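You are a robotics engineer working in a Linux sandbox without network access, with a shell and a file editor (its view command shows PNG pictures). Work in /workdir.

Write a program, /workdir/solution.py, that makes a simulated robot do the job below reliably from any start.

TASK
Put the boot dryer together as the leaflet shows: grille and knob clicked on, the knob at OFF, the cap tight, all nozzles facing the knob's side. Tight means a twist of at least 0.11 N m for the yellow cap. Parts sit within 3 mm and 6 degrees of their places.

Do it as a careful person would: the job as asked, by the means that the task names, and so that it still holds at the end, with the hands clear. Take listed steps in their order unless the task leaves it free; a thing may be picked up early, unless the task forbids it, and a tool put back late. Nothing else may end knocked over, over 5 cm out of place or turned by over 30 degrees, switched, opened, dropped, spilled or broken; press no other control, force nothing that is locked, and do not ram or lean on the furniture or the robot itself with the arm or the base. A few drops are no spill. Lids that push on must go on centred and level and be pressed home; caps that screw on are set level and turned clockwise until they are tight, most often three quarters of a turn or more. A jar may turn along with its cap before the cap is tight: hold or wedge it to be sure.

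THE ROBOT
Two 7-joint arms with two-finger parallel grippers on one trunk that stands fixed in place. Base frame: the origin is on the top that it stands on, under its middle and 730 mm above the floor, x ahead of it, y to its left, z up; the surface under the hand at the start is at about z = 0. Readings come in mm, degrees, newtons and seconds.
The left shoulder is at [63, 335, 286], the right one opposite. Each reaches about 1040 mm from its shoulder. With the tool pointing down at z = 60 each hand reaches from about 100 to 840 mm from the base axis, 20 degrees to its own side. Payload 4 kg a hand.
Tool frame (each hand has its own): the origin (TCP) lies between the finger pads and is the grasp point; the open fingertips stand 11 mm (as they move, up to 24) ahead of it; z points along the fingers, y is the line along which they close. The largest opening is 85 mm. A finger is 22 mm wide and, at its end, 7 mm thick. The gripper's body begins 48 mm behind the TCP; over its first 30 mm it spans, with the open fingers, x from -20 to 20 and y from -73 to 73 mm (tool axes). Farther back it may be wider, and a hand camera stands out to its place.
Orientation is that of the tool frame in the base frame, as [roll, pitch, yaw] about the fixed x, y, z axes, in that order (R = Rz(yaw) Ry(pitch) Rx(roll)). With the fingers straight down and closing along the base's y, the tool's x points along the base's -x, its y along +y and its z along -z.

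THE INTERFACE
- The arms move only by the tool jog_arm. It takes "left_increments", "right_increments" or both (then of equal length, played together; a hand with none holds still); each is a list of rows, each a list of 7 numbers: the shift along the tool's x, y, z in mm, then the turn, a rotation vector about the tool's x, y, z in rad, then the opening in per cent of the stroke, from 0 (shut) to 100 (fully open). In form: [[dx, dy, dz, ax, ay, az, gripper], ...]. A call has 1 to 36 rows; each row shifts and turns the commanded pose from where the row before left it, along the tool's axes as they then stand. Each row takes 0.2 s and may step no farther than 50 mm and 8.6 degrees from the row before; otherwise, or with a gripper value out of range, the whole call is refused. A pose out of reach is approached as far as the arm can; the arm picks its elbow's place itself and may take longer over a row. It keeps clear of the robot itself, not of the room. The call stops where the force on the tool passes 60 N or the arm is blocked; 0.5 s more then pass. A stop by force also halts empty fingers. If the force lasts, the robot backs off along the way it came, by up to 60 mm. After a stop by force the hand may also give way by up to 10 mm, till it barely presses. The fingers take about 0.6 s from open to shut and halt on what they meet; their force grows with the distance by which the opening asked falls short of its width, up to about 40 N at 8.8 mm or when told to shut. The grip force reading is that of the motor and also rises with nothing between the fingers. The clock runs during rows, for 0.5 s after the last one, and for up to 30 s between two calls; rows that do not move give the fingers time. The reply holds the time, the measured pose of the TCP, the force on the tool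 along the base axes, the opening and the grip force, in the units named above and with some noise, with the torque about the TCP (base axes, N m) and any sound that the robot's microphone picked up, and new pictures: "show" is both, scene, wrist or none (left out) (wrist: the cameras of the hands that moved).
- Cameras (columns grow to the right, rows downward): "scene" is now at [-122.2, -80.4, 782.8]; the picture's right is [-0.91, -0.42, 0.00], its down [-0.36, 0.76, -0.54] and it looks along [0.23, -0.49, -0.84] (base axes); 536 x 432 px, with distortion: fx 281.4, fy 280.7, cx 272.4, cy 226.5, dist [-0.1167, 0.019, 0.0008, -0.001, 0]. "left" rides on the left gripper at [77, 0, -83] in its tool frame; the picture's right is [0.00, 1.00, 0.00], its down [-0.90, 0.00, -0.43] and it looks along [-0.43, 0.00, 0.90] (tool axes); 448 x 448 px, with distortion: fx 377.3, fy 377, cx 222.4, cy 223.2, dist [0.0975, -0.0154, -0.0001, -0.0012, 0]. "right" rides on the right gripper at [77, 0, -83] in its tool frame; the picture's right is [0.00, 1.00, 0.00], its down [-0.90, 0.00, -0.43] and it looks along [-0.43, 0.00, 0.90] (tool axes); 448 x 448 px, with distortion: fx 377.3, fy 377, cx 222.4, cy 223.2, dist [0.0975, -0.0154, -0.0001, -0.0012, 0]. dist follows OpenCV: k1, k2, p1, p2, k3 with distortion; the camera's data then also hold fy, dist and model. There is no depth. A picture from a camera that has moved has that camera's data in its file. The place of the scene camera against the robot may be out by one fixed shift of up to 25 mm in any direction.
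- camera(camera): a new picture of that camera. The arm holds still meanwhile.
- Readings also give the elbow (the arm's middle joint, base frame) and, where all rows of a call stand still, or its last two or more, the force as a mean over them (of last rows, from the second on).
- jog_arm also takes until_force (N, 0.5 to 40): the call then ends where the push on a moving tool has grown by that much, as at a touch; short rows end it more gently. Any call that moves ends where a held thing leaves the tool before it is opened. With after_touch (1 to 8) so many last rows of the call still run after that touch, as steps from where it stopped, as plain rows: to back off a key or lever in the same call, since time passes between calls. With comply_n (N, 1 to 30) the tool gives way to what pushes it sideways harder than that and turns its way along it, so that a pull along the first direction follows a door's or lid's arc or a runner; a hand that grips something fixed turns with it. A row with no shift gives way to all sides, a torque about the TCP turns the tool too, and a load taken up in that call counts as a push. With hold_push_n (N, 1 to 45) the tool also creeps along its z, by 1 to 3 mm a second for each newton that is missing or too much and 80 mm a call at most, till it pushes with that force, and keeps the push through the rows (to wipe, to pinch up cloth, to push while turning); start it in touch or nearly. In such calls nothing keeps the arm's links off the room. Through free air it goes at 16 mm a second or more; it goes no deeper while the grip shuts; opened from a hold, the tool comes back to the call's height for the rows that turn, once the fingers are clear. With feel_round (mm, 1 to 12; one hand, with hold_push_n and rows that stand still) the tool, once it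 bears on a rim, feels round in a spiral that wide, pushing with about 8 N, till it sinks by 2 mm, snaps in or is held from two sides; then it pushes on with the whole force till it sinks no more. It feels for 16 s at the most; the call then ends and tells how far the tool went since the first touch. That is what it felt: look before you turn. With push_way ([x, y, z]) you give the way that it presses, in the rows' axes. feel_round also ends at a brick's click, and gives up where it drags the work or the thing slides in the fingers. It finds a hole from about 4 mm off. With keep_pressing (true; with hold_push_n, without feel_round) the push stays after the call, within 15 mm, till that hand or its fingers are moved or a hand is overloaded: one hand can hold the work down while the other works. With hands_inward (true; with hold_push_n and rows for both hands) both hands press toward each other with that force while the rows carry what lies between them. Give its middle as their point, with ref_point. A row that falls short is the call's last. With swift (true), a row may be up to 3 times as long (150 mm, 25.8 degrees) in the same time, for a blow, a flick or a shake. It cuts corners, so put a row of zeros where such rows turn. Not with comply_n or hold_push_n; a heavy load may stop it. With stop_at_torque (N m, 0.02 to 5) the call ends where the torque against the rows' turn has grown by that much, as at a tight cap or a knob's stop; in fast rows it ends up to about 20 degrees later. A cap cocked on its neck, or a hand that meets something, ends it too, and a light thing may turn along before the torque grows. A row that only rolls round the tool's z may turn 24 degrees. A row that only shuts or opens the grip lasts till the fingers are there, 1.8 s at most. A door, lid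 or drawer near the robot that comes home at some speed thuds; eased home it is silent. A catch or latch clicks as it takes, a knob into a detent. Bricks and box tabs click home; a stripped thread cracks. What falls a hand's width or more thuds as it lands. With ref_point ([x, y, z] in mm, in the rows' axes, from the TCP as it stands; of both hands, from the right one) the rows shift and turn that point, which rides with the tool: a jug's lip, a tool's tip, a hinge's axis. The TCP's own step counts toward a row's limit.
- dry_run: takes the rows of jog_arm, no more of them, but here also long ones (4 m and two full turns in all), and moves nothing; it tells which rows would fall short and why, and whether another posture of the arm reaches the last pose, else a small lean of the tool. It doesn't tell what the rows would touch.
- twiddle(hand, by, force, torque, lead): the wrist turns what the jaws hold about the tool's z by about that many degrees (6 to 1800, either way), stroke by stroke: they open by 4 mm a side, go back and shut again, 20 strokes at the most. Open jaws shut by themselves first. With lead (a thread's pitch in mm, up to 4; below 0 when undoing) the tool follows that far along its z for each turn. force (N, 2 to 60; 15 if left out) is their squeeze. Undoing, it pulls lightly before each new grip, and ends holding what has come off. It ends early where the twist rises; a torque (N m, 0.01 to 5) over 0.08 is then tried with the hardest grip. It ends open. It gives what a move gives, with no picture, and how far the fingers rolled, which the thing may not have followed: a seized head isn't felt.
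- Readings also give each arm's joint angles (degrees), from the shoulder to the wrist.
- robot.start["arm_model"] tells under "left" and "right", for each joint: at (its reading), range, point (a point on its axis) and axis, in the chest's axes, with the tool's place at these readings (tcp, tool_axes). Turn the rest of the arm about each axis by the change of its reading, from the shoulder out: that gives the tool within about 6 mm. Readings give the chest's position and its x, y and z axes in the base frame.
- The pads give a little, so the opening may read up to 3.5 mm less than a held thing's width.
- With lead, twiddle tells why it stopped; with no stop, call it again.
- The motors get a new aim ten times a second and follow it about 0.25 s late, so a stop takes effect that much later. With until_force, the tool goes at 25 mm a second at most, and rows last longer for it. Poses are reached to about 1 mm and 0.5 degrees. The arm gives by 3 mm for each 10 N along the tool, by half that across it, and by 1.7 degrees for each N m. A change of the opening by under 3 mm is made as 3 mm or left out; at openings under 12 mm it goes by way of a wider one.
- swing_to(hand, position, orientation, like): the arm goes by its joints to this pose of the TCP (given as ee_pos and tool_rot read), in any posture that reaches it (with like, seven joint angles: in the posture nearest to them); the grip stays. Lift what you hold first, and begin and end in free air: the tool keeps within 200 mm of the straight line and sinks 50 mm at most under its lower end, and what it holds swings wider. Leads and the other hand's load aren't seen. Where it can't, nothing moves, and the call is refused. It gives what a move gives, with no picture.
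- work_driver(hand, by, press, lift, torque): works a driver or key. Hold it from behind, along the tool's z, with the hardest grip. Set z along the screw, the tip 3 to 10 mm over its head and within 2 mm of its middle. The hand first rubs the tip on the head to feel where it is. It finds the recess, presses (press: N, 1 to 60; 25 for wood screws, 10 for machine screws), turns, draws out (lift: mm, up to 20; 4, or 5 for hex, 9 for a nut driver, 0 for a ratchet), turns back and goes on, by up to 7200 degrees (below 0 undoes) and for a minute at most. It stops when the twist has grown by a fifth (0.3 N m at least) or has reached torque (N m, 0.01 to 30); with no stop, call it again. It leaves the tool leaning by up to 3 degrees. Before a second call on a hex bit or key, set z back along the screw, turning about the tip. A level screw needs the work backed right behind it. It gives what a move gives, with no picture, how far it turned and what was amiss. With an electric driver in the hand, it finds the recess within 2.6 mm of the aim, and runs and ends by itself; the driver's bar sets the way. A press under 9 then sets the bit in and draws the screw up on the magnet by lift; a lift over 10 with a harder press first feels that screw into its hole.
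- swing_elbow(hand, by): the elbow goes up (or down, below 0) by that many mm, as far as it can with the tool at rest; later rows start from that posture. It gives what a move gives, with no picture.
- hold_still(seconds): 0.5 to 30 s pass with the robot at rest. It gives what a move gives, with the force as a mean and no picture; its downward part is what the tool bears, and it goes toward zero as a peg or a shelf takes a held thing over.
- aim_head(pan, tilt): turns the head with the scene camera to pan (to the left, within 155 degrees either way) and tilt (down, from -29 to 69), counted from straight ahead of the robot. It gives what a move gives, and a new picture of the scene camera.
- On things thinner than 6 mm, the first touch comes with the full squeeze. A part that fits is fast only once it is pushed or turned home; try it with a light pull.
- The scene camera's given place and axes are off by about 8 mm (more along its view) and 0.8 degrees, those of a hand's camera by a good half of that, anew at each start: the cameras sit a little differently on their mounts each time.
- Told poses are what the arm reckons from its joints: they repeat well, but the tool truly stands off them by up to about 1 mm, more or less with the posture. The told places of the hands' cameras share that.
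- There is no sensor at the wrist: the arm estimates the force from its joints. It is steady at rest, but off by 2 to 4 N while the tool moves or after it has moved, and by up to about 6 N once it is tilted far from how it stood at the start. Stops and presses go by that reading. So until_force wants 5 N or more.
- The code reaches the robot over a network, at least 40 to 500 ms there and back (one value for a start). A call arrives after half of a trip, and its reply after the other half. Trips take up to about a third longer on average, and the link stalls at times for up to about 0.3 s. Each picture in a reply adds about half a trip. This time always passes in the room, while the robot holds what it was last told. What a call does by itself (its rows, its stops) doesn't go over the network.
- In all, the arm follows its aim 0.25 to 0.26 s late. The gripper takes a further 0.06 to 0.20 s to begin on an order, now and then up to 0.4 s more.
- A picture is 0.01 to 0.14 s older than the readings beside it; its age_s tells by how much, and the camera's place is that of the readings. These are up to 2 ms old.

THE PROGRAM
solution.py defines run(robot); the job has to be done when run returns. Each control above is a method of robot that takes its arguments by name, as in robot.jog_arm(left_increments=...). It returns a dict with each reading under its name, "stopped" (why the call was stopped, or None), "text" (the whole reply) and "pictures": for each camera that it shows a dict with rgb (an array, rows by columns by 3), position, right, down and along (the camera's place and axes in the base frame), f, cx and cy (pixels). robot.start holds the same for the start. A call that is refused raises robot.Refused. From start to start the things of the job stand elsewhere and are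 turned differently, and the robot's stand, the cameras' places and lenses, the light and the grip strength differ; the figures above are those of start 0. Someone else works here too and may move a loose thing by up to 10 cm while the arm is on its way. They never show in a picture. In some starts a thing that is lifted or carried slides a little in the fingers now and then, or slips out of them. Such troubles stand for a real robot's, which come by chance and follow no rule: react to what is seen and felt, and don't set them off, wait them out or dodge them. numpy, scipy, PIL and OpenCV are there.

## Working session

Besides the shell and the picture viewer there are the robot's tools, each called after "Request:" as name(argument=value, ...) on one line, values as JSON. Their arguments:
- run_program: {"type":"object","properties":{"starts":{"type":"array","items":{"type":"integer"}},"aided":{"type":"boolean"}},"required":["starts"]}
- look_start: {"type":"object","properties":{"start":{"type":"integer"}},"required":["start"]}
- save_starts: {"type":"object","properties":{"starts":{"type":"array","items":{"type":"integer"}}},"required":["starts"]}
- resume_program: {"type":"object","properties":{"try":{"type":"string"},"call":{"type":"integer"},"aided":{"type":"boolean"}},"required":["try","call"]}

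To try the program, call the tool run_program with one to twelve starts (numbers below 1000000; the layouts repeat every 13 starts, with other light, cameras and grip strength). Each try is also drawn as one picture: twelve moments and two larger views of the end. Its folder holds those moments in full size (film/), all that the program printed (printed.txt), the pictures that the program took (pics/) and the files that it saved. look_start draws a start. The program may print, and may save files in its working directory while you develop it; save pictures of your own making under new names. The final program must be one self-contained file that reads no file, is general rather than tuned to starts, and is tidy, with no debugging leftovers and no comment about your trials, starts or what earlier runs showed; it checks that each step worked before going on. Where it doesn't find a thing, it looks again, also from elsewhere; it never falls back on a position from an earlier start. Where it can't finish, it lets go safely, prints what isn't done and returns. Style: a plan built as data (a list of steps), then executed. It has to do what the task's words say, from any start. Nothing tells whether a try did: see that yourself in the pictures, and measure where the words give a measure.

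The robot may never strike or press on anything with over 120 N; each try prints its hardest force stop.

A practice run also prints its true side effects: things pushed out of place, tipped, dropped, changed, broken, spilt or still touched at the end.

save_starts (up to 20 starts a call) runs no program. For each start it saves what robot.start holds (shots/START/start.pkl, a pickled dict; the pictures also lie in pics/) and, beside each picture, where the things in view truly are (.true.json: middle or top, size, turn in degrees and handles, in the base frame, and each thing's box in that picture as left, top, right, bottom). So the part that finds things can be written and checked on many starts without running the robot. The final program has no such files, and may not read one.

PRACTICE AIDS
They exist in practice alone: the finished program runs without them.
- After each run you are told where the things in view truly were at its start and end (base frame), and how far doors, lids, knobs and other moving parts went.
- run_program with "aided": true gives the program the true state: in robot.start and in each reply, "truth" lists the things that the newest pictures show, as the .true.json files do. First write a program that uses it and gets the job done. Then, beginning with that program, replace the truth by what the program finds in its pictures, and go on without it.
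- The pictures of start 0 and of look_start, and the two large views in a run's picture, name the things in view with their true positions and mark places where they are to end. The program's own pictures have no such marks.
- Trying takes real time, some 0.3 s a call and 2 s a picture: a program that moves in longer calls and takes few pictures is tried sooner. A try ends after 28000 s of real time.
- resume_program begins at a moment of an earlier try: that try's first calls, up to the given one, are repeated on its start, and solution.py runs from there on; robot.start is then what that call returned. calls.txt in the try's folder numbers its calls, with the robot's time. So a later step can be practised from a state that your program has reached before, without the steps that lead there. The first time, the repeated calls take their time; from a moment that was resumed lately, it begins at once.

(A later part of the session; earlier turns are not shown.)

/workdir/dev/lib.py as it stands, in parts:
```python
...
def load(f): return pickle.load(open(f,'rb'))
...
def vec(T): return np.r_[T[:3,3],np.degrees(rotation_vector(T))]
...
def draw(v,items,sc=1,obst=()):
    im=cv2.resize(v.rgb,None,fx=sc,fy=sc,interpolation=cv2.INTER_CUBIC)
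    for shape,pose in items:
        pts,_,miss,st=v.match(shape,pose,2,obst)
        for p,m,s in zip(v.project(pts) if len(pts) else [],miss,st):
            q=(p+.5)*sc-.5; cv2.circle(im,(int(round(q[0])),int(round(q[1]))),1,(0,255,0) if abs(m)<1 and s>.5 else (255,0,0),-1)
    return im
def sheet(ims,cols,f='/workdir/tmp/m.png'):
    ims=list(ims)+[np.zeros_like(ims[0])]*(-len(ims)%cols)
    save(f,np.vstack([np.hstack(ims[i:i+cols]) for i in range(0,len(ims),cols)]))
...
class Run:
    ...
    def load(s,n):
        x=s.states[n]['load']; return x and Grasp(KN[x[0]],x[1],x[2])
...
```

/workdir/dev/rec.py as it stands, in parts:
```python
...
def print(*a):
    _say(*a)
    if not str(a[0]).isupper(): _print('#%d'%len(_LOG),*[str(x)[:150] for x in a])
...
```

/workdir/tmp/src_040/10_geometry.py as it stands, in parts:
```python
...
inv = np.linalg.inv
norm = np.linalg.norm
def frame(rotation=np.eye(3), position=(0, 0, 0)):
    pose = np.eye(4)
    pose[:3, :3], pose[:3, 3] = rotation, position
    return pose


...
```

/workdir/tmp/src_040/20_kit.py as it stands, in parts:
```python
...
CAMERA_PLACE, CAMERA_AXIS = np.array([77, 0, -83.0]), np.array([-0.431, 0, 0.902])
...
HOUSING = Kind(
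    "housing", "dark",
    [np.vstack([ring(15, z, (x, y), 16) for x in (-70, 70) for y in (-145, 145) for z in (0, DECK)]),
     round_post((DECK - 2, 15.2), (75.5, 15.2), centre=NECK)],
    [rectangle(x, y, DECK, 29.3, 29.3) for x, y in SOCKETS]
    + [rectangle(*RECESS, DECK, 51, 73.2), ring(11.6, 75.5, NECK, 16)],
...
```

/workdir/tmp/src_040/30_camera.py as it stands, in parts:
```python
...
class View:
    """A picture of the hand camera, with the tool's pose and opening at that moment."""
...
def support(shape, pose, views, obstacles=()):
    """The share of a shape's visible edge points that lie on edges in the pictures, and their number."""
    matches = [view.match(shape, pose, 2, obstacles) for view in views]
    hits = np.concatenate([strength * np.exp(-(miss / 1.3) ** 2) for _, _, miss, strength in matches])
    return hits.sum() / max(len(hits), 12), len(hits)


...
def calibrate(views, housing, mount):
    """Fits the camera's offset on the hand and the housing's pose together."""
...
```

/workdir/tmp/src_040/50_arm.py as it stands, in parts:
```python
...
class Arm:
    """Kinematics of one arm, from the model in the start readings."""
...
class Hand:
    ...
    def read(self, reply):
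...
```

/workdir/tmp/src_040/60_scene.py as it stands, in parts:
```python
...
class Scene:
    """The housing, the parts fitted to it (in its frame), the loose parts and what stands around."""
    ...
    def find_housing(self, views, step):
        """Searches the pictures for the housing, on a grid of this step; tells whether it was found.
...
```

Request:
run_program(starts=[52,53,54,55,56,57,58])

```text
start 52: the program ran to its end; ended at 880 s after 414 calls; force stops 0; side effects: none; picture: runs/040_start52/film.png
truly, at the start (base frame, mm): fan housing middle [219.0, -591.0, 38.0], turned 109.0 degrees; air duct middle [281.0, -1003.0, 51.0], turned 88.0 degrees; air duct middle [202.0, -1001.0, 51.0], turned 88.0 degrees; air duct middle [284.0, -931.0, 51.0], turned 88.0 degrees; air duct middle [204.0, -929.0, 51.0], turned 88.0 degrees; air duct middle [286.0, -860.0, 51.0], turned 88.0 degrees; air duct middle [206.0, -857.0, 51.0], turned 88.0 degrees; orange boot nozzle middle [191.0, -306.0, 56.0], turned 85.0 degrees; blue shoe nozzle middle [175.0, -236.0, 59.0], turned 85.0 degrees; orange boot nozzle middle [204.0, -170.0, 56.0], turned 85.0 degrees; blue shoe nozzle middle [187.0, -100.0, 59.0], turned 85.0 degrees; white filter middle [402.0, -954.0, 8.0], turned 96.0 degrees; green scent capsule middle [409.0, -394.0, 21.0], turned 61.0 degrees; blue grille middle [387.0, -856.0, 12.0], turned 97.0 degrees; yellow cap middle [286.0, -351.0, 13.0], turned 116.0 degrees; timer knob middle [293.0, -214.0, 9.0], turned 169.0 degrees
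truly, at the end (base frame, mm): fan housing middle [219.0, -591.0, 38.0], turned 109.0 degrees; air duct middle [218.0, -723.0, 160.0], turned 110.0 degrees; air duct middle [136.0, -488.0, 160.0], turned 110.0 degrees; air duct middle [218.0, -723.0, 90.0], turned 109.0 degrees; air duct middle [191.0, -648.0, 90.0], turned 109.0 degrees; air duct middle [161.0, -563.0, 90.0], turned 109.0 degrees; air duct middle [135.0, -488.0, 90.0], turned 109.0 degrees; orange boot nozzle middle [240.0, -715.0, 235.0], turned 110.0 degrees; blue shoe nozzle middle [191.0, -648.0, 168.0], turned 109.0 degrees; orange boot nozzle middle [157.0, -480.0, 235.0], turned 110.0 degrees; blue shoe nozzle middle [161.0, -563.0, 168.0], turned 109.0 degrees; blue grille middle [285.0, -663.0, 71.0], turned 109.0 degrees; yellow cap middle [250.0, -564.0, 78.0], turned 61.0 degrees; timer knob middle [220.0, -479.0, 75.0], turned 109.0 degrees; red side board middle [390.0, 70.0, 43.0], turned 90.0 degrees; red side board middle [336.0, 70.0, 43.0], turned 90.0 degrees
The boot dryer is put together.

start 53: the program ran to its end; ended at 949 s after 450 calls; force stops 0; side effects: none; picture: runs/040_start53/film.png
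truly, at the start (base frame, mm): fan housing middle [212.0, -505.0, 38.0], turned 87.0 degrees; air duct middle [230.0, -875.0, 51.0], turned 95.0 degrees; air duct middle [151.0, -882.0, 51.0], turned 95.0 degrees; air duct middle [224.0, -803.0, 51.0], turned 95.0 degrees; air duct middle [144.0, -810.0, 51.0], turned 95.0 degrees; air duct middle [217.0, -731.0, 51.0], turned 95.0 degrees; air duct middle [137.0, -738.0, 51.0], turned 95.0 degrees; orange boot nozzle middle [208.0, -216.0, 56.0], turned 109.0 degrees; blue shoe nozzle middle [165.0, -159.0, 59.0], turned 109.0 degrees; orange boot nozzle middle [164.0, -88.0, 56.0], turned 109.0 degrees; blue shoe nozzle middle [120.0, -31.0, 59.0], turned 109.0 degrees; white filter middle [336.0, -796.0, 8.0], turned 74.0 degrees; green scent capsule middle [420.0, -315.0, 21.0], turned 116.0 degrees; blue grille middle [385.0, -686.0, 12.0], turned 74.0 degrees; yellow cap middle [275.0, -136.0, 13.0], turned 80.0 degrees; timer knob middle [353.0, -100.0, 9.0], turned 129.0 degrees
truly, at the end (base frame, mm): fan housing middle [213.0, -505.0, 38.0], turned 87.0 degrees; air duct middle [175.0, -378.0, 160.0], turned 86.0 degrees; air duct middle [161.0, -628.0, 160.0], turned 87.0 degrees; air duct middle [162.0, -628.0, 90.0], turned 87.0 degrees; air duct middle [175.0, -378.0, 90.0], turned 177.0 degrees; air duct middle [171.0, -458.0, 90.0], turned 87.0 degrees; orange boot nozzle middle [199.0, -379.0, 235.0], turned 86.0 degrees; blue shoe nozzle middle [171.0, -458.0, 168.0], turned 87.0 degrees; blue grille middle [246.0, -597.0, 71.0], turned 87.0 degrees; yellow cap middle [252.0, -492.0, 78.0], turned -13.0 degrees; timer knob middle [257.0, -402.0, 75.0], turned 87.0 degrees; red side board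 middle [390.0, 170.0, 43.0], turned 90.0 degrees; red side board middle [336.0, 170.0, 43.0], turned 90.0 degrees; divider middle [282.0, 170.0, 43.0], turned 90.0 degrees; divider middle [228.0, 170.0, 43.0], turned 90.0 degrees; end board middle [174.0, 170.0, 103.0], turned 90.0 degrees
Trying again to lay the filter in the recess: the filter was not where it had been seen.
The boot dryer is put together.

start 54: the program ran to its end; ended at 869 s after 435 calls; force stops 0; side effects: none; picture: runs/040_start54/film.png
truly, at the start (base frame, mm): fan housing middle [213.0, -571.0, 38.0], turned 86.0 degrees; air duct middle [285.0, -939.0, 51.0], turned 107.0 degrees; air duct middle [209.0, -962.0, 51.0], turned 107.0 degrees; air duct middle [264.0, -870.0, 51.0], turned 107.0 degrees; air duct middle [188.0, -893.0, 51.0], turned 107.0 degrees; air duct middle [244.0, -801.0, 51.0], turned 107.0 degrees; air duct middle [167.0, -824.0, 51.0], turned 107.0 degrees; orange boot nozzle middle [227.0, -356.0, 56.0], turned 97.0 degrees; blue shoe nozzle middle [195.0, -291.0, 59.0], turned 97.0 degrees; orange boot nozzle middle [209.0, -221.0, 56.0], turned 97.0 degrees; blue shoe nozzle middle [178.0, -156.0, 59.0], turned 97.0 degrees; white filter middle [377.0, -871.0, 8.0], turned 84.0 degrees; green scent capsule middle [422.0, -453.0, 21.0], turned 102.0 degrees; blue grille middle [378.0, -775.0, 12.0], turned 84.0 degrees; yellow cap middle [332.0, -325.0, 13.0], turned 99.0 degrees; timer knob middle [366.0, -200.0, 9.0], turned 167.0 degrees
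truly, at the end (base frame, mm): fan housing middle [213.0, -572.0, 38.0], turned 86.0 degrees; air duct middle [178.0, -444.0, 160.0], turned 175.0 degrees; air duct middle [158.0, -692.0, 160.0], turned 176.0 degrees; air duct middle [165.0, -613.0, 90.0], turned 86.0 degrees; air duct middle [158.0, -692.0, 90.0], turned 86.0 degrees; air duct middle [178.0, -444.0, 90.0], turned 176.0 degrees; air duct middle [172.0, -523.0, 90.0], turned 86.0 degrees; orange boot nozzle middle [181.0, -694.0, 235.0], turned 86.0 degrees; orange boot nozzle middle [201.0, -446.0, 235.0], turned 85.0 degrees; blue shoe nozzle middle [172.0, -523.0, 168.0], turned 86.0 degrees; blue grille middle [244.0, -664.0, 71.0], turned 85.0 degrees; yellow cap middle [252.0, -559.0, 78.0], turned 50.0 degrees; timer knob middle [259.0, -470.0, 75.0], turned 84.0 degrees; red side board middle [390.0, 70.0, 43.0], turned 90.0 degrees; red side board middle [336.0, 70.0, 43.0], turned 90.0 degrees; divider middle [282.0, 70.0, 43.0], turned 90.0 degrees
The boot dryer is put together.

start 55: the program ran to its end; ended at 943 s after 460 calls; force stops 0; side effects: none; picture: runs/040_start55/film.png
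truly, at the start (base frame, mm): fan housing middle [214.0, -599.0, 38.0], turned 75.0 degrees; air duct middle [236.0, -994.0, 51.0], turned 91.0 degrees; air duct middle [156.0, -995.0, 51.0], turned 91.0 degrees; air duct middle [236.0, -922.0, 51.0], turned 91.0 degrees; air duct middle [156.0, -923.0, 51.0], turned 91.0 degrees; air duct middle [235.0, -850.0, 51.0], turned 91.0 degrees; air duct middle [155.0, -851.0, 51.0], turned 91.0 degrees; orange boot nozzle middle [190.0, -335.0, 56.0], turned 74.0 degrees; blue shoe nozzle middle [187.0, -263.0, 59.0], turned 74.0 degrees; orange boot nozzle middle [228.0, -204.0, 56.0], turned 74.0 degrees; blue shoe nozzle middle [224.0, -132.0, 59.0], turned 74.0 degrees; white filter middle [370.0, -988.0, 8.0], turned 102.0 degrees; green scent capsule middle [322.0, -326.0, 21.0], turned 112.0 degrees; blue grille middle [346.0, -848.0, 12.0], turned 89.0 degrees; yellow cap middle [382.0, -247.0, 13.0], turned 96.0 degrees; timer knob middle [340.0, -187.0, 9.0], turned 116.0 degrees
truly, at the end (base frame, mm): fan housing middle [213.0, -600.0, 38.0], turned 75.0 degrees; air duct middle [202.0, -468.0, 160.0], turned 75.0 degrees; air duct middle [136.0, -709.0, 160.0], turned 73.0 degrees; air duct middle [137.0, -709.0, 90.0], turned 74.0 degrees; air duct middle [157.0, -632.0, 90.0], turned 74.0 degrees; air duct middle [202.0, -468.0, 90.0], turned 165.0 degrees; air duct middle [181.0, -545.0, 90.0], turned 75.0 degrees; orange boot nozzle middle [158.0, -716.0, 235.0], turned 73.0 degrees; blue shoe nozzle middle [157.0, -631.0, 168.0], turned 74.0 degrees; orange boot nozzle middle [223.0, -474.0, 235.0], turned 75.0 degrees; blue shoe nozzle middle [181.0, -546.0, 168.0], turned 75.0 degrees;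 blue grille middle [226.0, -697.0, 71.0], turned 75.0 degrees; yellow cap middle [253.0, -596.0, 78.0], turned 23.0 degrees; timer knob middle [277.0, -509.0, 75.0], turned 75.0 degrees; red side board middle [390.0, 70.0, 43.0], turned 90.0 degrees; red side board middle [336.0, 70.0, 43.0], turned 90.0 degrees
Trying again to put the capsule in the neck: the capsule slipped out of the fingers.
The boot dryer is put together.

start 56: the program ran to its end; ended at 263 s after 69 calls; force stops 0; side effects: none; picture: runs/040_start56/film.png
truly, at the start (base frame, mm): fan housing middle [212.0, -582.0, 38.0], turned 100.0 degrees; air duct middle [270.0, -961.0, 51.0], turned 108.0 degrees; air duct middle [194.0, -985.0, 51.0], turned 108.0 degrees; air duct middle [248.0, -892.0, 51.0], turned 108.0 degrees; air duct middle [172.0, -917.0, 51.0], turned 108.0 degrees; air duct middle [226.0, -824.0, 51.0], turned 108.0 degrees; air duct middle [150.0, -848.0, 51.0], turned 108.0 degrees; orange boot nozzle middle [230.0, -354.0, 56.0], turned 95.0 degrees; blue shoe nozzle middle [200.0, -288.0, 59.0], turned 95.0 degrees; orange boot nozzle middle [217.0, -218.0, 56.0], turned 95.0 degrees; blue shoe nozzle middle [188.0, -153.0, 59.0], turned 95.0 degrees; white filter middle [383.0, -936.0, 8.0], turned 120.0 degrees; green scent capsule middle [368.0, -390.0, 21.0], turned 94.0 degrees; blue grille middle [389.0, -795.0, 12.0], turned 65.0 degrees; yellow cap middle [309.0, -267.0, 13.0], turned 60.0 degrees; timer knob middle [295.0, -171.0, 9.0], turned 161.0 degrees
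truly, at the end (base frame, mm): fan housing middle [212.0, -582.0, 38.0], turned 100.0 degrees; air duct middle [270.0, -961.0, 51.0], turned 108.0 degrees; air duct middle [194.0, -985.0, 51.0], turned 108.0 degrees; air duct middle [248.0, -892.0, 51.0], turned 108.0 degrees; air duct middle [172.0, -917.0, 51.0], turned 108.0 degrees; air duct middle [226.0, -824.0, 51.0], turned 108.0 degrees; air duct middle [150.0, -848.0, 51.0], turned 108.0 degrees; orange boot nozzle middle [230.0, -354.0, 56.0], turned 95.0 degrees; blue shoe nozzle middle [200.0, -288.0, 59.0], turned 95.0 degrees; orange boot nozzle middle [217.0, -218.0, 56.0], turned 95.0 degrees; blue shoe nozzle middle [188.0, -153.0, 59.0], turned 95.0 degrees; white filter middle [383.0, -936.0, 8.0], turned 121.0 degrees; green scent capsule middle [368.0, -390.0, 21.0], turned 94.0 degrees; yellow cap middle [309.0, -267.0, 13.0], turned 60.0 degrees; timer knob middle [295.0, -171.0, 9.0], turned 161.0 degrees; red side board middle [336.0, 70.0, 43.0], turned 90.0 degrees
Trying again to lay the filter in the recess: the filter had shifted.
Trying again to lay the filter in the recess: the fingers did not get hold of the filter.
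Could not lay the filter in the recess: no filter was found.
Not done: lay the filter in the recess; set the grille over the filter; click the grille on; put the capsule in the neck; set the cap on the neck; screw the cap tight; set the knob on the shaft; click the knob on; turn the knob to OFF; plug a duct onto column 4; plug a duct onto column 3; plug a duct onto column 2; plug a duct onto column 1; plug a shoe nozzle onto column 2; plug a shoe nozzle onto column 3; plug a duct onto column 4; plug a duct onto column 1; plug a boot nozzle onto column 1; plug a boot nozzle onto column 4.

start 57: the program ran to its end; ended at 792 s after 426 calls; force stops 0; side effects: none; picture: runs/040_start57/film.png
truly, at the start (base frame, mm): fan housing middle [194.0, -614.0, 38.0], turned 92.0 degrees; air duct middle [188.0, -1005.0, 51.0], turned 95.0 degrees; air duct middle [261.0, -926.0, 51.0], turned 95.0 degrees; air duct middle [181.0, -933.0, 51.0], turned 95.0 degrees; air duct middle [255.0, -854.0, 51.0], turned 95.0 degrees; air duct middle [175.0, -861.0, 51.0], turned 95.0 degrees; orange boot nozzle middle [212.0, -368.0, 56.0], turned 96.0 degrees; blue shoe nozzle middle [182.0, -303.0, 59.0], turned 96.0 degrees; orange boot nozzle middle [197.0, -233.0, 56.0], turned 96.0 degrees; blue shoe nozzle middle [167.0, -168.0, 59.0], turned 96.0 degrees; white filter middle [372.0, -938.0, 8.0], turned 84.0 degrees; green scent capsule middle [325.0, -415.0, 21.0], turned 117.0 degrees; blue grille middle [400.0, -748.0, 12.0], turned 87.0 degrees; yellow cap middle [301.0, -288.0, 13.0], turned 94.0 degrees; timer knob middle [351.0, -172.0, 9.0], turned 147.0 degrees; leaflet middle [-103.0, -804.0, 133.0], turned 95.0 degrees
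truly, at the end (base frame, mm): fan housing middle [193.0, -614.0, 38.0], turned 92.0 degrees; air duct middle [152.0, -740.0, 160.0], turned 92.0 degrees; air duct middle [145.0, -490.0, 160.0], turned 92.0 degrees; air duct middle [152.0, -740.0, 90.0], turned 92.0 degrees; air duct middle [150.0, -660.0, 90.0], turned 92.0 degrees; air duct middle [147.0, -570.0, 90.0], turned 92.0 degrees; air duct middle [144.0, -490.0, 90.0], turned 92.0 degrees; orange boot nozzle middle [175.0, -739.0, 235.0], turned 92.0 degrees; blue shoe nozzle middle [150.0, -660.0, 168.0], turned 92.0 degrees; orange boot nozzle middle [167.0, -489.0, 235.0], turned 92.0 degrees; blue shoe nozzle middle [147.0, -570.0, 168.0], turned 92.0 degrees; blue grille middle [234.0, -702.0, 71.0], turned 91.0 degrees; yellow cap middle [231.0, -597.0, 78.0], turned 25.0 degrees; timer knob middle [228.0, -508.0, 75.0], turned 92.0 degrees; red side board middle [390.0, 70.0, 43.0], turned 90.0 degrees; red side board middle [336.0, 70.0, 43.0], turned 90.0 degrees
The boot dryer is put together.

start 58: the program ran to its end; ended at 897 s after 438 calls; force stops 0; side effects: none; picture: runs/040_start58/film.png
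truly, at the start (base frame, mm): fan housing middle [197.0, -613.0, 38.0], turned 95.0 degrees; air duct middle [106.0, -1009.0, 51.0], turned 90.0 degrees; air duct middle [186.0, -936.0, 51.0], turned 90.0 degrees; air duct middle [106.0, -937.0, 51.0], turned 90.0 degrees; air duct middle [185.0, -864.0, 51.0], turned 90.0 degrees; air duct middle [105.0, -865.0, 51.0], turned 90.0 degrees; orange boot nozzle middle [194.0, -341.0, 56.0], turned 65.0 degrees; blue shoe nozzle middle [202.0, -269.0, 59.0], turned 65.0 degrees; orange boot nozzle middle [252.0, -218.0, 56.0], turned 65.0 degrees; blue shoe nozzle middle [260.0, -146.0, 59.0], turned 65.0 degrees; white filter middle [306.0, -883.0, 8.0], turned 103.0 degrees; green scent capsule middle [373.0, -353.0, 21.0], turned 66.0 degrees; blue grille middle [402.0, -759.0, 12.0], turned 91.0 degrees; yellow cap middle [359.0, -243.0, 13.0], turned 118.0 degrees; timer knob middle [396.0, -168.0, 9.0], turned 125.0 degrees; leaflet middle [-82.0, -766.0, 133.0], turned 100.0 degrees
truly, at the end (base frame, mm): fan housing middle [197.0, -612.0, 38.0], turned 94.0 degrees; air duct middle [162.0, -740.0, 160.0], turned 94.0 degrees; air duct middle [143.0, -492.0, 160.0], turned 95.0 degrees; air duct middle [156.0, -660.0, 90.0], turned 94.0 degrees; air duct middle [162.0, -740.0, 90.0], turned 94.0 degrees; air duct middle [143.0, -491.0, 90.0], turned 95.0 degrees; air duct middle [149.0, -571.0, 90.0], turned 95.0 degrees; orange boot nozzle middle [185.0, -739.0, 235.0], turned 95.0 degrees; blue shoe nozzle middle [155.0, -660.0, 168.0], turned 94.0 degrees; orange boot nozzle middle [166.0, -490.0, 235.0], turned 95.0 degrees; blue shoe nozzle middle [149.0, -571.0, 168.0], turned 95.0 degrees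; blue grille middle [242.0, -699.0, 71.0], turned 95.0 degrees; yellow cap middle [234.0, -594.0, 78.0], turned 57.0 degrees; timer knob middle [227.0, -504.0, 75.0], turned 94.0 degrees; red side board middle [390.0, 70.0, 43.0], turned 90.0 degrees; red side board middle [336.0, 70.0, 43.0], turned 90.0 degrees
Trying again to set the cap on the neck: the cap was not where it had been seen.
The boot dryer is put together.
```

```bash
cd /workdir; ls runs/040_start56 runs/040_start56/pics | head -80 | tr '\n' ' '; cat runs/040_start56/pics/*right.json | head -c 900; cat dev/mont.py; cat dev/rec.py
```

```text
runs/040_start56: calls.txt film film.png pics printed.txt solution.py  runs/040_start56/pics: 000_left.json 000_left.png 000_right.json 000_right.png 000_scene.json 000_scene.png 008_right.json 008_right.png 010_right.json 010_right.png 013_right.json 013_right.png 015_right.json 015_right.png 018_right.json 018_right.png 020_right.json 020_right.png 023_right.json 023_right.png 025_right.json 025_right.png 031_right.json 031_right.png 034_right.json 034_right.png 037_right.json 037_right.png 039_right.json 039_right.png 043_right.json 043_right.png 049_right.json 049_right.png 052_right.json 052_right.png 056_right.json 056_right.png 059_right.json 059_right.png 061_right.json 061_right.png 063_right.json 063_right.png 066_right.json 066_right.png 068_right.json 068_right.png 070_right.json 070_right.png 073_right.json 073_right.png 075_right.json 075_right.png 077_right.json 077_right.png 079_right.json 079_right.png 083_right.json 083_right.png 085_right.json 085_right.png {"position": [-16.6, -801.3, 370.6], "right": [-0.0002, 1.0, 0.0008], "down": [0.9025, -0.0002, 0.4307], "along": [0.4307, 0.0008, -0.9025], "f": 377.3, "cx": 222.4, "cy": 223.2, "fy": 377.0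, "dist": [0.0975, -0.0154, -0.0001, -0.0012, 0], "model": "radial", "age_s": 0.065}{"position": [329.0, -939.7, 447.7], "right": [0.004, -1.0, -0.0018], "down": [-0.9954, -0.0041, 0.0953], "along": [-0.0953, 0.0013, -0.9954], "f": 377.3, "cx": 222.4, "cy": 223.2, "fy": 377.0, "dist": [0.0975, -0.0154, -0.0001, -0.0012, 0], "model": "radial", "age_s": 0.089}{"position": [328.1, -759.5, 447.0], "right": [0.0027, -1.0, -0.0013], "down": [-0.9957, -0.0027, 0.0931], "along": [-0.0932, 0.001, -0.9957], "f": 377.3, "cx": 222.4, "cy": 223.2, "fy": 377.0, "dist": [0.0975, -0.0154, -0.0001, -0.0012, 0], "model": "radial", "age_s": 0.062}{"position": [328.7, -579.6, 447.9], "right": [0.0028, -1.0, -0.0012], "doimport sys
from PIL import Image
# usage: mont.py out cols scale files...
out,cols,sc=sys.argv[1],int(sys.argv[2]),float(sys.argv[3])
ims=[Image.open(f).convert('RGB') for f in sys.argv[4:]]
w=int(max(i.width for i in ims)*sc);h=int(max(i.height for i in ims)*sc)
W=Image.new('RGB',(w*cols,h*((len(ims)+cols-1)//cols)))
for k,i in enumerate(ims): W.paste(i.resize((int(i.width*sc),int(i.height*sc)),Image.LANCZOS),((k%cols)*w,(k//cols)*h))
W.save(out)


# ---- development wrapper (not part of the final program)
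_plain_run = run
_LOG = []
_NOTES = []
class _Rec:
    def __init__(s, robot):
        s._r=robot; s.start=robot.start; s.Refused=robot.Refused; s.log=_LOG
    def __getattr__(s, name):
        f=getattr(s._r,name)
        def g(**kw):
            try: r=f(**kw)
            except s.Refused as e:
                _keep((name,kw,str(e))); _say('REFUSED',name,e); raise
            _keep((name,kw,r))
            if r.get('stopped') or r.get('heard'):
                _say(name,'z %.1f'%r['right_ee_pos'][2],str(r.get('stopped'))[:110].replace('stopped in ','').replace(' (right hand)','').split(';')[0],r.get('heard') or '')
            return r
        return g
import pickle
def _keep(e):
    with open('log.pkl','ab') as f: pickle.dump(e,f)
    _LOG.append((e[0],None,{'time':e[2].get('time',0)} if isinstance(e[2],dict) else None))
def _say(*a):
    t=next((r.get('time',0) for n,k,r in reversed(_LOG) if isinstance(r,dict)),0)
    with open('notes.txt','a') as f: f.write('#%d t=%.0f '%(len(_LOG),t)+' '.join(map(str,a))+'\n')
_print=print
def print(*a):
    _say(*a)
    if not str(a[0]).isupper(): _print('#%d'%len(_LOG),*[str(x)[:150] for x in a])
def _v(T): return None if T is None else np.round(np.r_[T[:3,3],np.degrees(rotation_vector(T))],1).tolist()
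_STATES=[]
def _wrap(cls,name,show=None):
    f=getattr(cls,name)
    def g(self,*a,**k):
        if show is None:
            _say('>',name,*[getattr(x,'title',None) or getattr(getattr(x,'kind',x),'name','') for x in a]); return f(self,*a,**k)
        return show(self,f,a,k)
    setattr(cls,name,g)
for _n in('carry_out','pick','put','set_aside','search','unwind','look_around','survey','grip_in_place'): _wrap(Job,_n)
def _tl(self,f,a,k):
    old=self.load.pose; kind=self.load.kind; b0=support(kind.shape,a[0].tool@inv(old),[a[0]])[0]; r=f(self,*a,**k)
    T=a[0].tool@inv(self.load.pose); _say('   load',kind.name,'%.2f->%.2f'%(b0,support(kind.shape,T,[a[0]])[0]),_v(old@inv(self.load.pose))); return r
def _th(self,f,a,k):
    r=f(self,*a,**k); _say('   housing',_v(inv(a[1])@r@a[1])); return r
def _ts(self,f,a,k):
    r=f(self,*a,**k)
    if r is not a[1]: _say('   support',_v(inv(a[1])@r))
    return r
def _lo(self,f,a,k):
    old=a[0].pose; r=f(self,*a,**k); p=a[0]
    _say('   locate',r,'%.2f'%self.judge(p.kind,p.pose,a[1],ON_SURFACE,p)[0],_v(p.pose),'d',np.round(gap(old,p.pose),1)); return r
def _lk(self,f,a,k):
    r=f(self,*a,**k); sc=self.scene
    _STATES.append(dict(call=len(_LOG),mount=self.hand.mount,housing=sc.housing,loose=[(p.kind.name,p.pose) for p in sc.loose],fitted=[(p.kind.name,p.pose) for p in sc.fitted],
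        holders=list(sc.holders),clutter=sc.clutter.data,extent=sc.extent,load=self.load and (self.load.kind.name,self.load.pose,self.load.width))); return r
def _ad(self,f,a,k):
    r=f(self,*a,**k); p=a[0]; _say('   found',p.kind.name,_v(p.pose),'%.2f'%self.judge(p.kind,p.pose,a[1],ON_SURFACE,p)[0]); return r
def _in(self,f,a,k):
    r=f(self,*a,**k); pl=self.housing@a[0].pose
    _say('SEATED',a[0].kind.name,*((None,) if r is None else (1.0,np.round(apply(inv(pl),r[:3,3]),1),round(gap(r,pl)[1],1)))); return r
_wrap(Scene,'inspect',_in)
_wrap(Job,'track_load',_tl); _wrap(Job,'track_housing',_th); _wrap(Job,'track_support',_ts); _wrap(Scene,'locate',_lo); _wrap(Job,'look',_lk); _wrap(Scene,'add',_ad)
def run(robot):
    import time,resource
    rec=_Rec(robot); t=time.process_time()
    try: _plain_run(rec)
    finally:
        pickle.dump((robot.start,None),open('rec.pkl','wb')); pickle.dump(_STATES,open('states.pkl','wb'))
        _print('cpu %.0f'%(time.process_time()-t),'MB',resource.getrusage(0).ru_maxrss//1024)
```

```bash
cd /workdir && cat >> dev/lib.py <<'E'
import json
from PIL import Image
_CAM=frame(np.c_[[0,1,0],np.cross(CAMERA_AXIS/norm(CAMERA_AXIS),[0,1,0]),CAMERA_AXIS/norm(CAMERA_AXIS)],CAMERA_PLACE)
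def pic_view(f,width=85,mount=np.eye(4)):
    p=json.load(open(f+'.json')); p['rgb']=np.array(Image.open(f+'.png').convert('RGB'))
    told=frame(Rotation.from_matrix(np.c_[p['right'],p['down'],p['along']]).as_matrix(),p['position'])
    return View(p,told@inv(_CAM),width,mount)
def pics_of(d): return sorted(f[:-4] for f in glob.glob('/workdir/runs/%s/pics/*_right.png'%d))[1:]
def calibrated(d):
    F=pics_of(d); V=[pic_view(f) for f in F[:10]]
    st=load(glob.glob('/workdir/runs/01[23]_start%d/rec.pkl'%(13+int(d.split('start')[1])%13))[0])[0]
    sc=Scene(Arm(st,'right')); sc.find_housing(V[:6],15); m=np.eye(4)
    for _ in range(2): sc.housing,m=calibrate(V,sc.housing,m)
    return sc,m,V,F
E
cd runs/040_start56/pics; python3 /workdir/dev/mont.py /workdir/tmp/m.png 4 1 008_right.png 010_right.png 037_right.png 039_right.png 043_right.png 049_right.png 052_right.png 056_right.png 059_right.png 061_right.png 073_right.png 075_right.png
```

```text
(no output)
```

View /workdir/tmp/m.png

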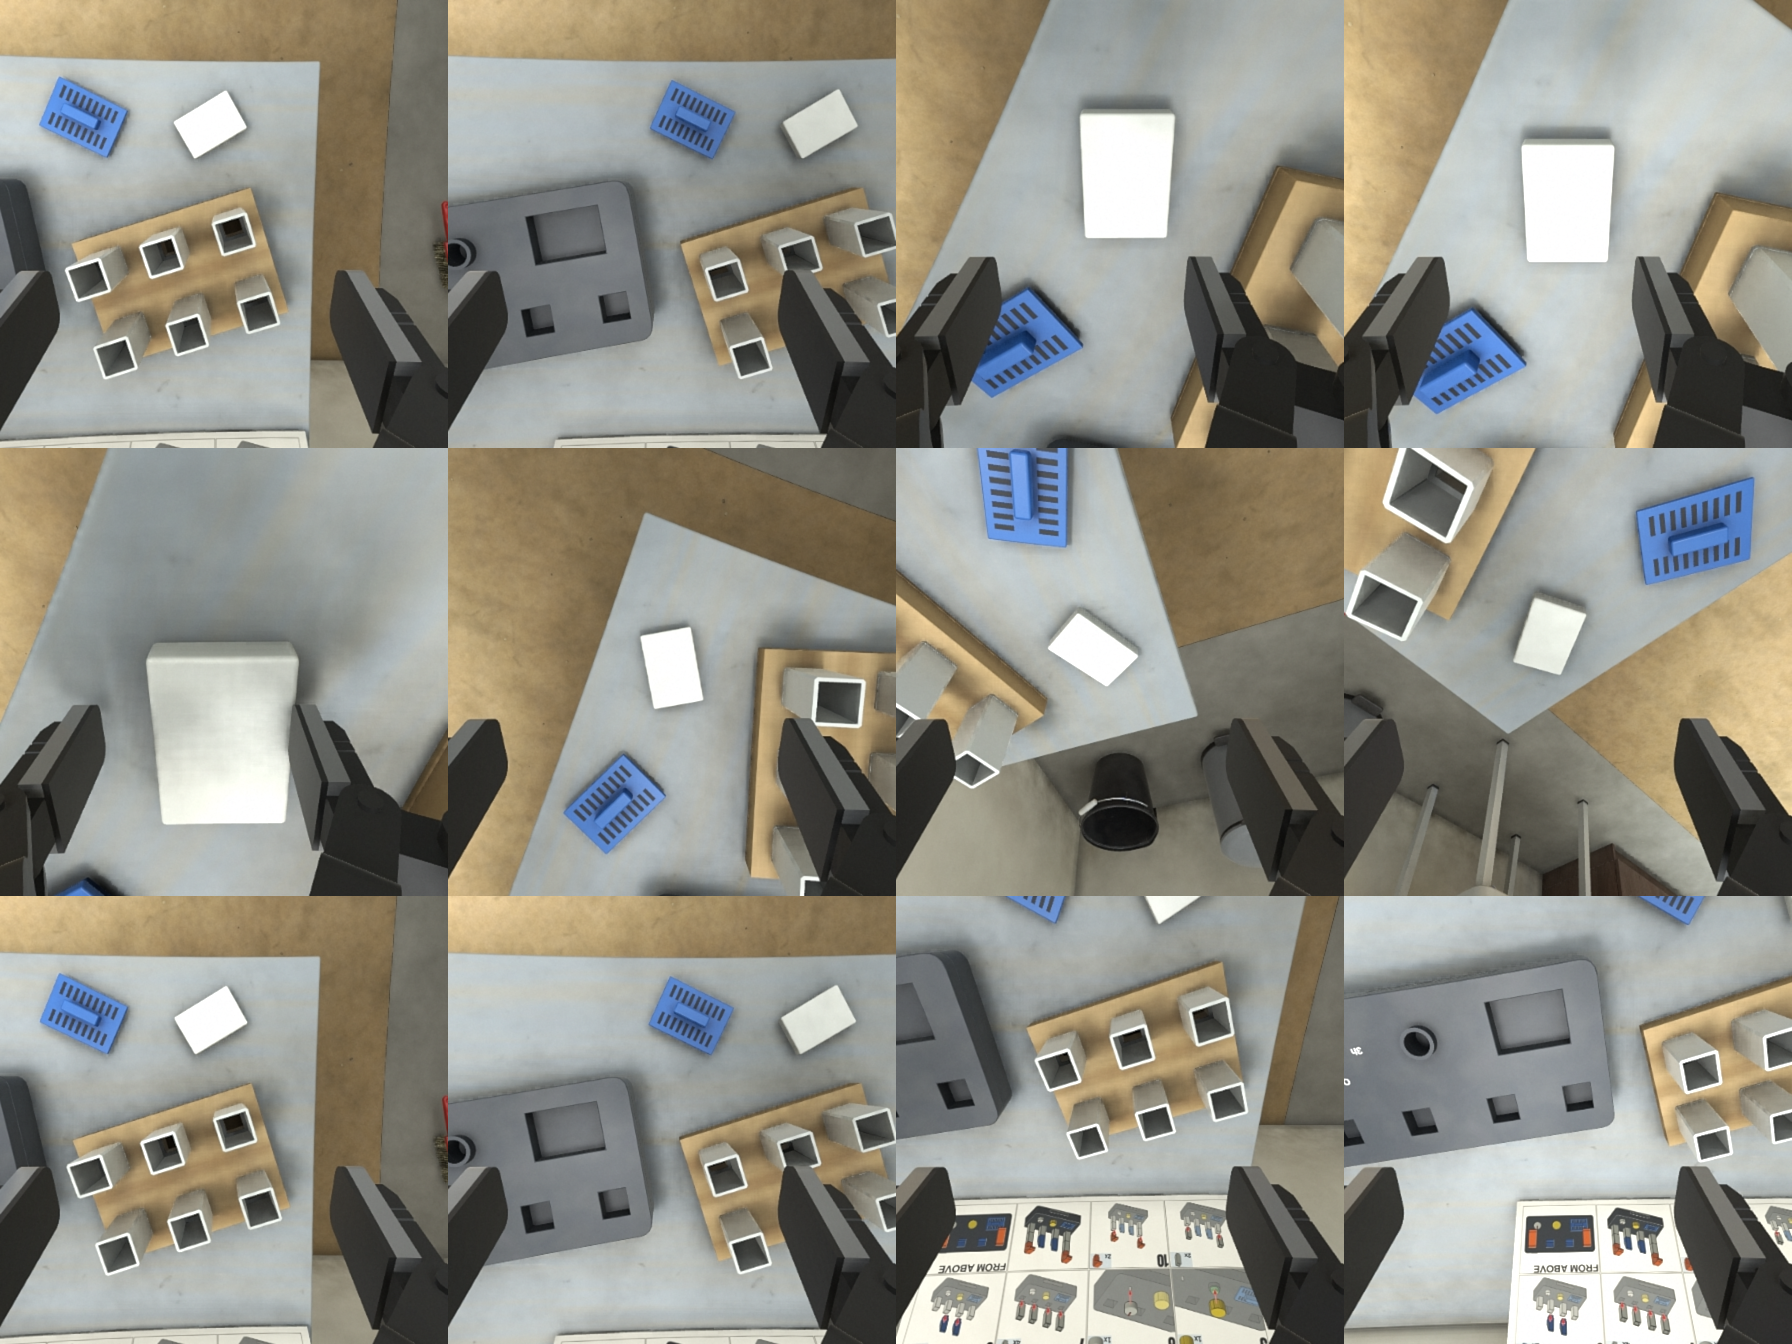

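```bash
cd /workdir && cat > tmp/t.py <<'E'
exec(open('/workdir/dev/lib.py').read())
for s in (52,53,54,55,56,57,58):
    d='040_start%d'%s
    sc,m,V,F=calibrated(d); print(s,vec(m),vec(sc.housing),support(HOUSING.shape,sc.housing,V),[round(support(HOUSING.shape,sc.housing,[v])[0],2) for v in V],flush=True)
    if s==56:
        ims=[]
        for v in V[1:4]+V[6:]+[V[0]]:
            im=draw(v,[(HOUSING.shape,sc.housing)]).copy(); edge=cv2.morphologyEx(v.blind.astype(np.uint8),cv2.MORPH_GRADIENT,np.ones((2,2)))>0; im[edge]=(255,0,255); ims.append(im)
        sheet(ims,4)
E
python3 tmp/t.py; python3 - <<'E'
exec(open('/workdir/dev/lib.py').read())
for d in sorted(glob.glob('/workdir/runs/0[12][8906]_start*')):
    if os.path.exists(d+'/states.pkl'):
        st=load(d+'/states.pkl')
        if st: print(d.split('/')[-1],vec(st[-1]['mount']))
E
```

```text
52 [ 0.83  1.96 -4.45  0.2  -0.2   0.3 ] [ 218.56 -591.61   -0.26   -0.      0.     19.29] (np.float64(0.8381056520152352), 2709) [np.float64(0.6), np.float64(0.85), np.float64(0.84), np.float64(0.77), np.float64(0.56), np.float64(0.0), np.float64(0.78), np.float64(0.94), np.float64(0.84), np.float64(0.93)]
53 [-5.13  4.6  -2.34  0.2  -0.27  0.01] [ 211.94 -506.57   -0.3    -0.     -0.     -3.1 ] (np.float64(0.7869148298041003), 2692) [np.float64(0.0), np.float64(0.7), np.float64(0.79), np.float64(0.8), np.float64(0.5), np.float64(0.0), np.float64(0.91), np.float64(0.66), np.float64(0.83), np.float64(0.91)]
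54 [-1.4   3.45  3.5   0.2  -0.15 -0.36] [ 212.83 -570.     -0.11    0.      0.     -4.12] (np.float64(0.8391390564031544), 2704) [np.float64(0.42), np.float64(0.76), np.float64(0.86), np.float64(0.83), np.float64(0.51), np.float64(0.0), np.float64(0.82), np.float64(0.92), np.float64(0.92), np.float64(0.83)]
55 [ 3.72 -2.33  2.19 -0.03  0.17  0.39] [ 213.33 -599.51   -0.14    0.      0.    -14.73] (np.float64(0.8467690919844971), 2699) [np.float64(0.53), np.float64(0.82), np.float64(0.8), np.float64(0.81), np.float64(0.51), np.float64(0.0), np.float64(0.86), np.float64(0.92), np.float64(0.91), np.float64(0.89)]
56 [-1.42  1.9  -3.94 -0.5   0.38  0.04] [ 221.88 -571.54    0.      0.     -0.      9.72] (np.float64(0.41324745613216274), 2728) [np.float64(0.35), np.float64(0.78), np.float64(0.75), np.float64(0.66), np.float64(0.54), np.float64(0.0), np.float64(0.17), np.float64(0.44), np.float64(0.2), np.float64(0.15)]
57 [ 4.01  0.31  6.71 -0.23  0.32 -0.3 ] [ 193.71 -612.64   -0.06    0.     -0.      1.55] (np.float64(0.8101617615798266), 2686) [np.float64(0.55), np.float64(0.76), np.float64(0.83), np.float64(0.86), np.float64(0.19), np.float64(0.0), np.float64(0.74), np.float64(0.92), np.float64(0.8), np.float64(0.9)]
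58 [-0.39  0.59 -9.36  0.07  0.47 -0.  ] [ 196.58 -613.49   -0.14   -0.      0.      4.64] (np.float64(0.8464124646621101), 2716) [np.float64(0.59), np.float64(0.76), np.float64(0.86), np.float64(0.81), np.float64(0.51), np.float64(0.0), np.float64(0.82), np.float64(0.94), np.float64(0.89), np.float64(0.91)]
018_start1 [-2.48  0.59  6.46  0.09 -0.05 -0.05]
018_start2 [ 0.88  0.31 -6.25 -0.23  0.24 -0.47]
018_start3 [ 2.59  1.53 -1.35 -0.33  0.11  0.04]
019_start0 [1.17 6.48 9.45 0.   0.24 0.08]
019_start10 [ 0.49 -1.71 -2.37 -0.28 -0.3  -0.07]
019_start11 [ 0.27 -1.52  6.73 -0.33 -0.51 -0.24]
019_start12 [ 4.84 -1.96 -4.21 -0.06 -0.45  0.28]
019_start4 [ 5.61 -1.15 -6.8   0.23 -0.02 -0.24]
019_start5 [-1.63  0.97 -5.05 -0.04  0.13 -0.04]
019_start6 [ 3.29  2.24 -3.61  0.18 -0.63 -0.17]
019_start7 [-0.65 -3.54 -7.05 -0.26  0.09  0.06]
019_start8 [ 0.42 -1.45  1.14  0.04  0.55 -0.2 ]
019_start9 [ 0.17 -2.05 -2.93  0.03 -0.16 -0.02]
020_start26 [ 1.24 -0.69 -0.36  0.04  0.03  0.53]
020_start27 [-2.41 -0.68 -6.45  0.61  0.07 -0.09]
020_start29 [ 0.06  5.82 -9.35 -0.04 -0.17  0.29]
020_start30 [ 2.76 -0.07  0.5   0.07  0.17 -0.41]
020_start31 [ 3.68 -3.42 -3.06 -0.36 -0.03 -0.19]
020_start32 [  1.57   2.41 -10.02  -0.11   0.13   0.04]
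020_start33 [-4.82  3.24 -5.59  0.5   0.35 -0.13]
020_start35 [ 6.97  0.69 11.82 -0.25 -0.05  0.3 ]
020_start36 [ 7.   -5.14 -9.97 -0.72 -0.19 -0.1 ]
020_start37 [-3.76  2.52  2.84 -0.54  0.51  0.01]
026_start12 [ 4.43 -2.6  -4.13 -0.13 -0.41  0.25]
026_start3 [ 3.09  1.78 -1.25 -0.28  0.03  0.05]
026_start33 [-5.11  3.53 -5.68  0.53  0.38 -0.09]
026_start35 [ 6.74  0.68 12.08 -0.25 -0.01  0.26]
026_start37 [-3.46  2.65  2.83 -0.53  0.47  0.08]
026_start5 [-1.    1.19 -5.02  0.01  0.06 -0.02]
029_start1 [-2.83  1.14  6.3   0.18  0.   -0.  ]
029_start2 [ 1.41  0.89 -6.31 -0.12  0.19 -0.48]
029_start39 [ 4.28 -4.17 -4.13 -0.35  0.2  -0.13]
029_start4 [ 5.22 -1.16 -6.7   0.23  0.03 -0.24]
029_start7 [-0.54 -3.03 -7.15 -0.19  0.08 -0.01]
029_start8 [ 0.04 -1.34  0.99  0.06  0.59 -0.22]
```

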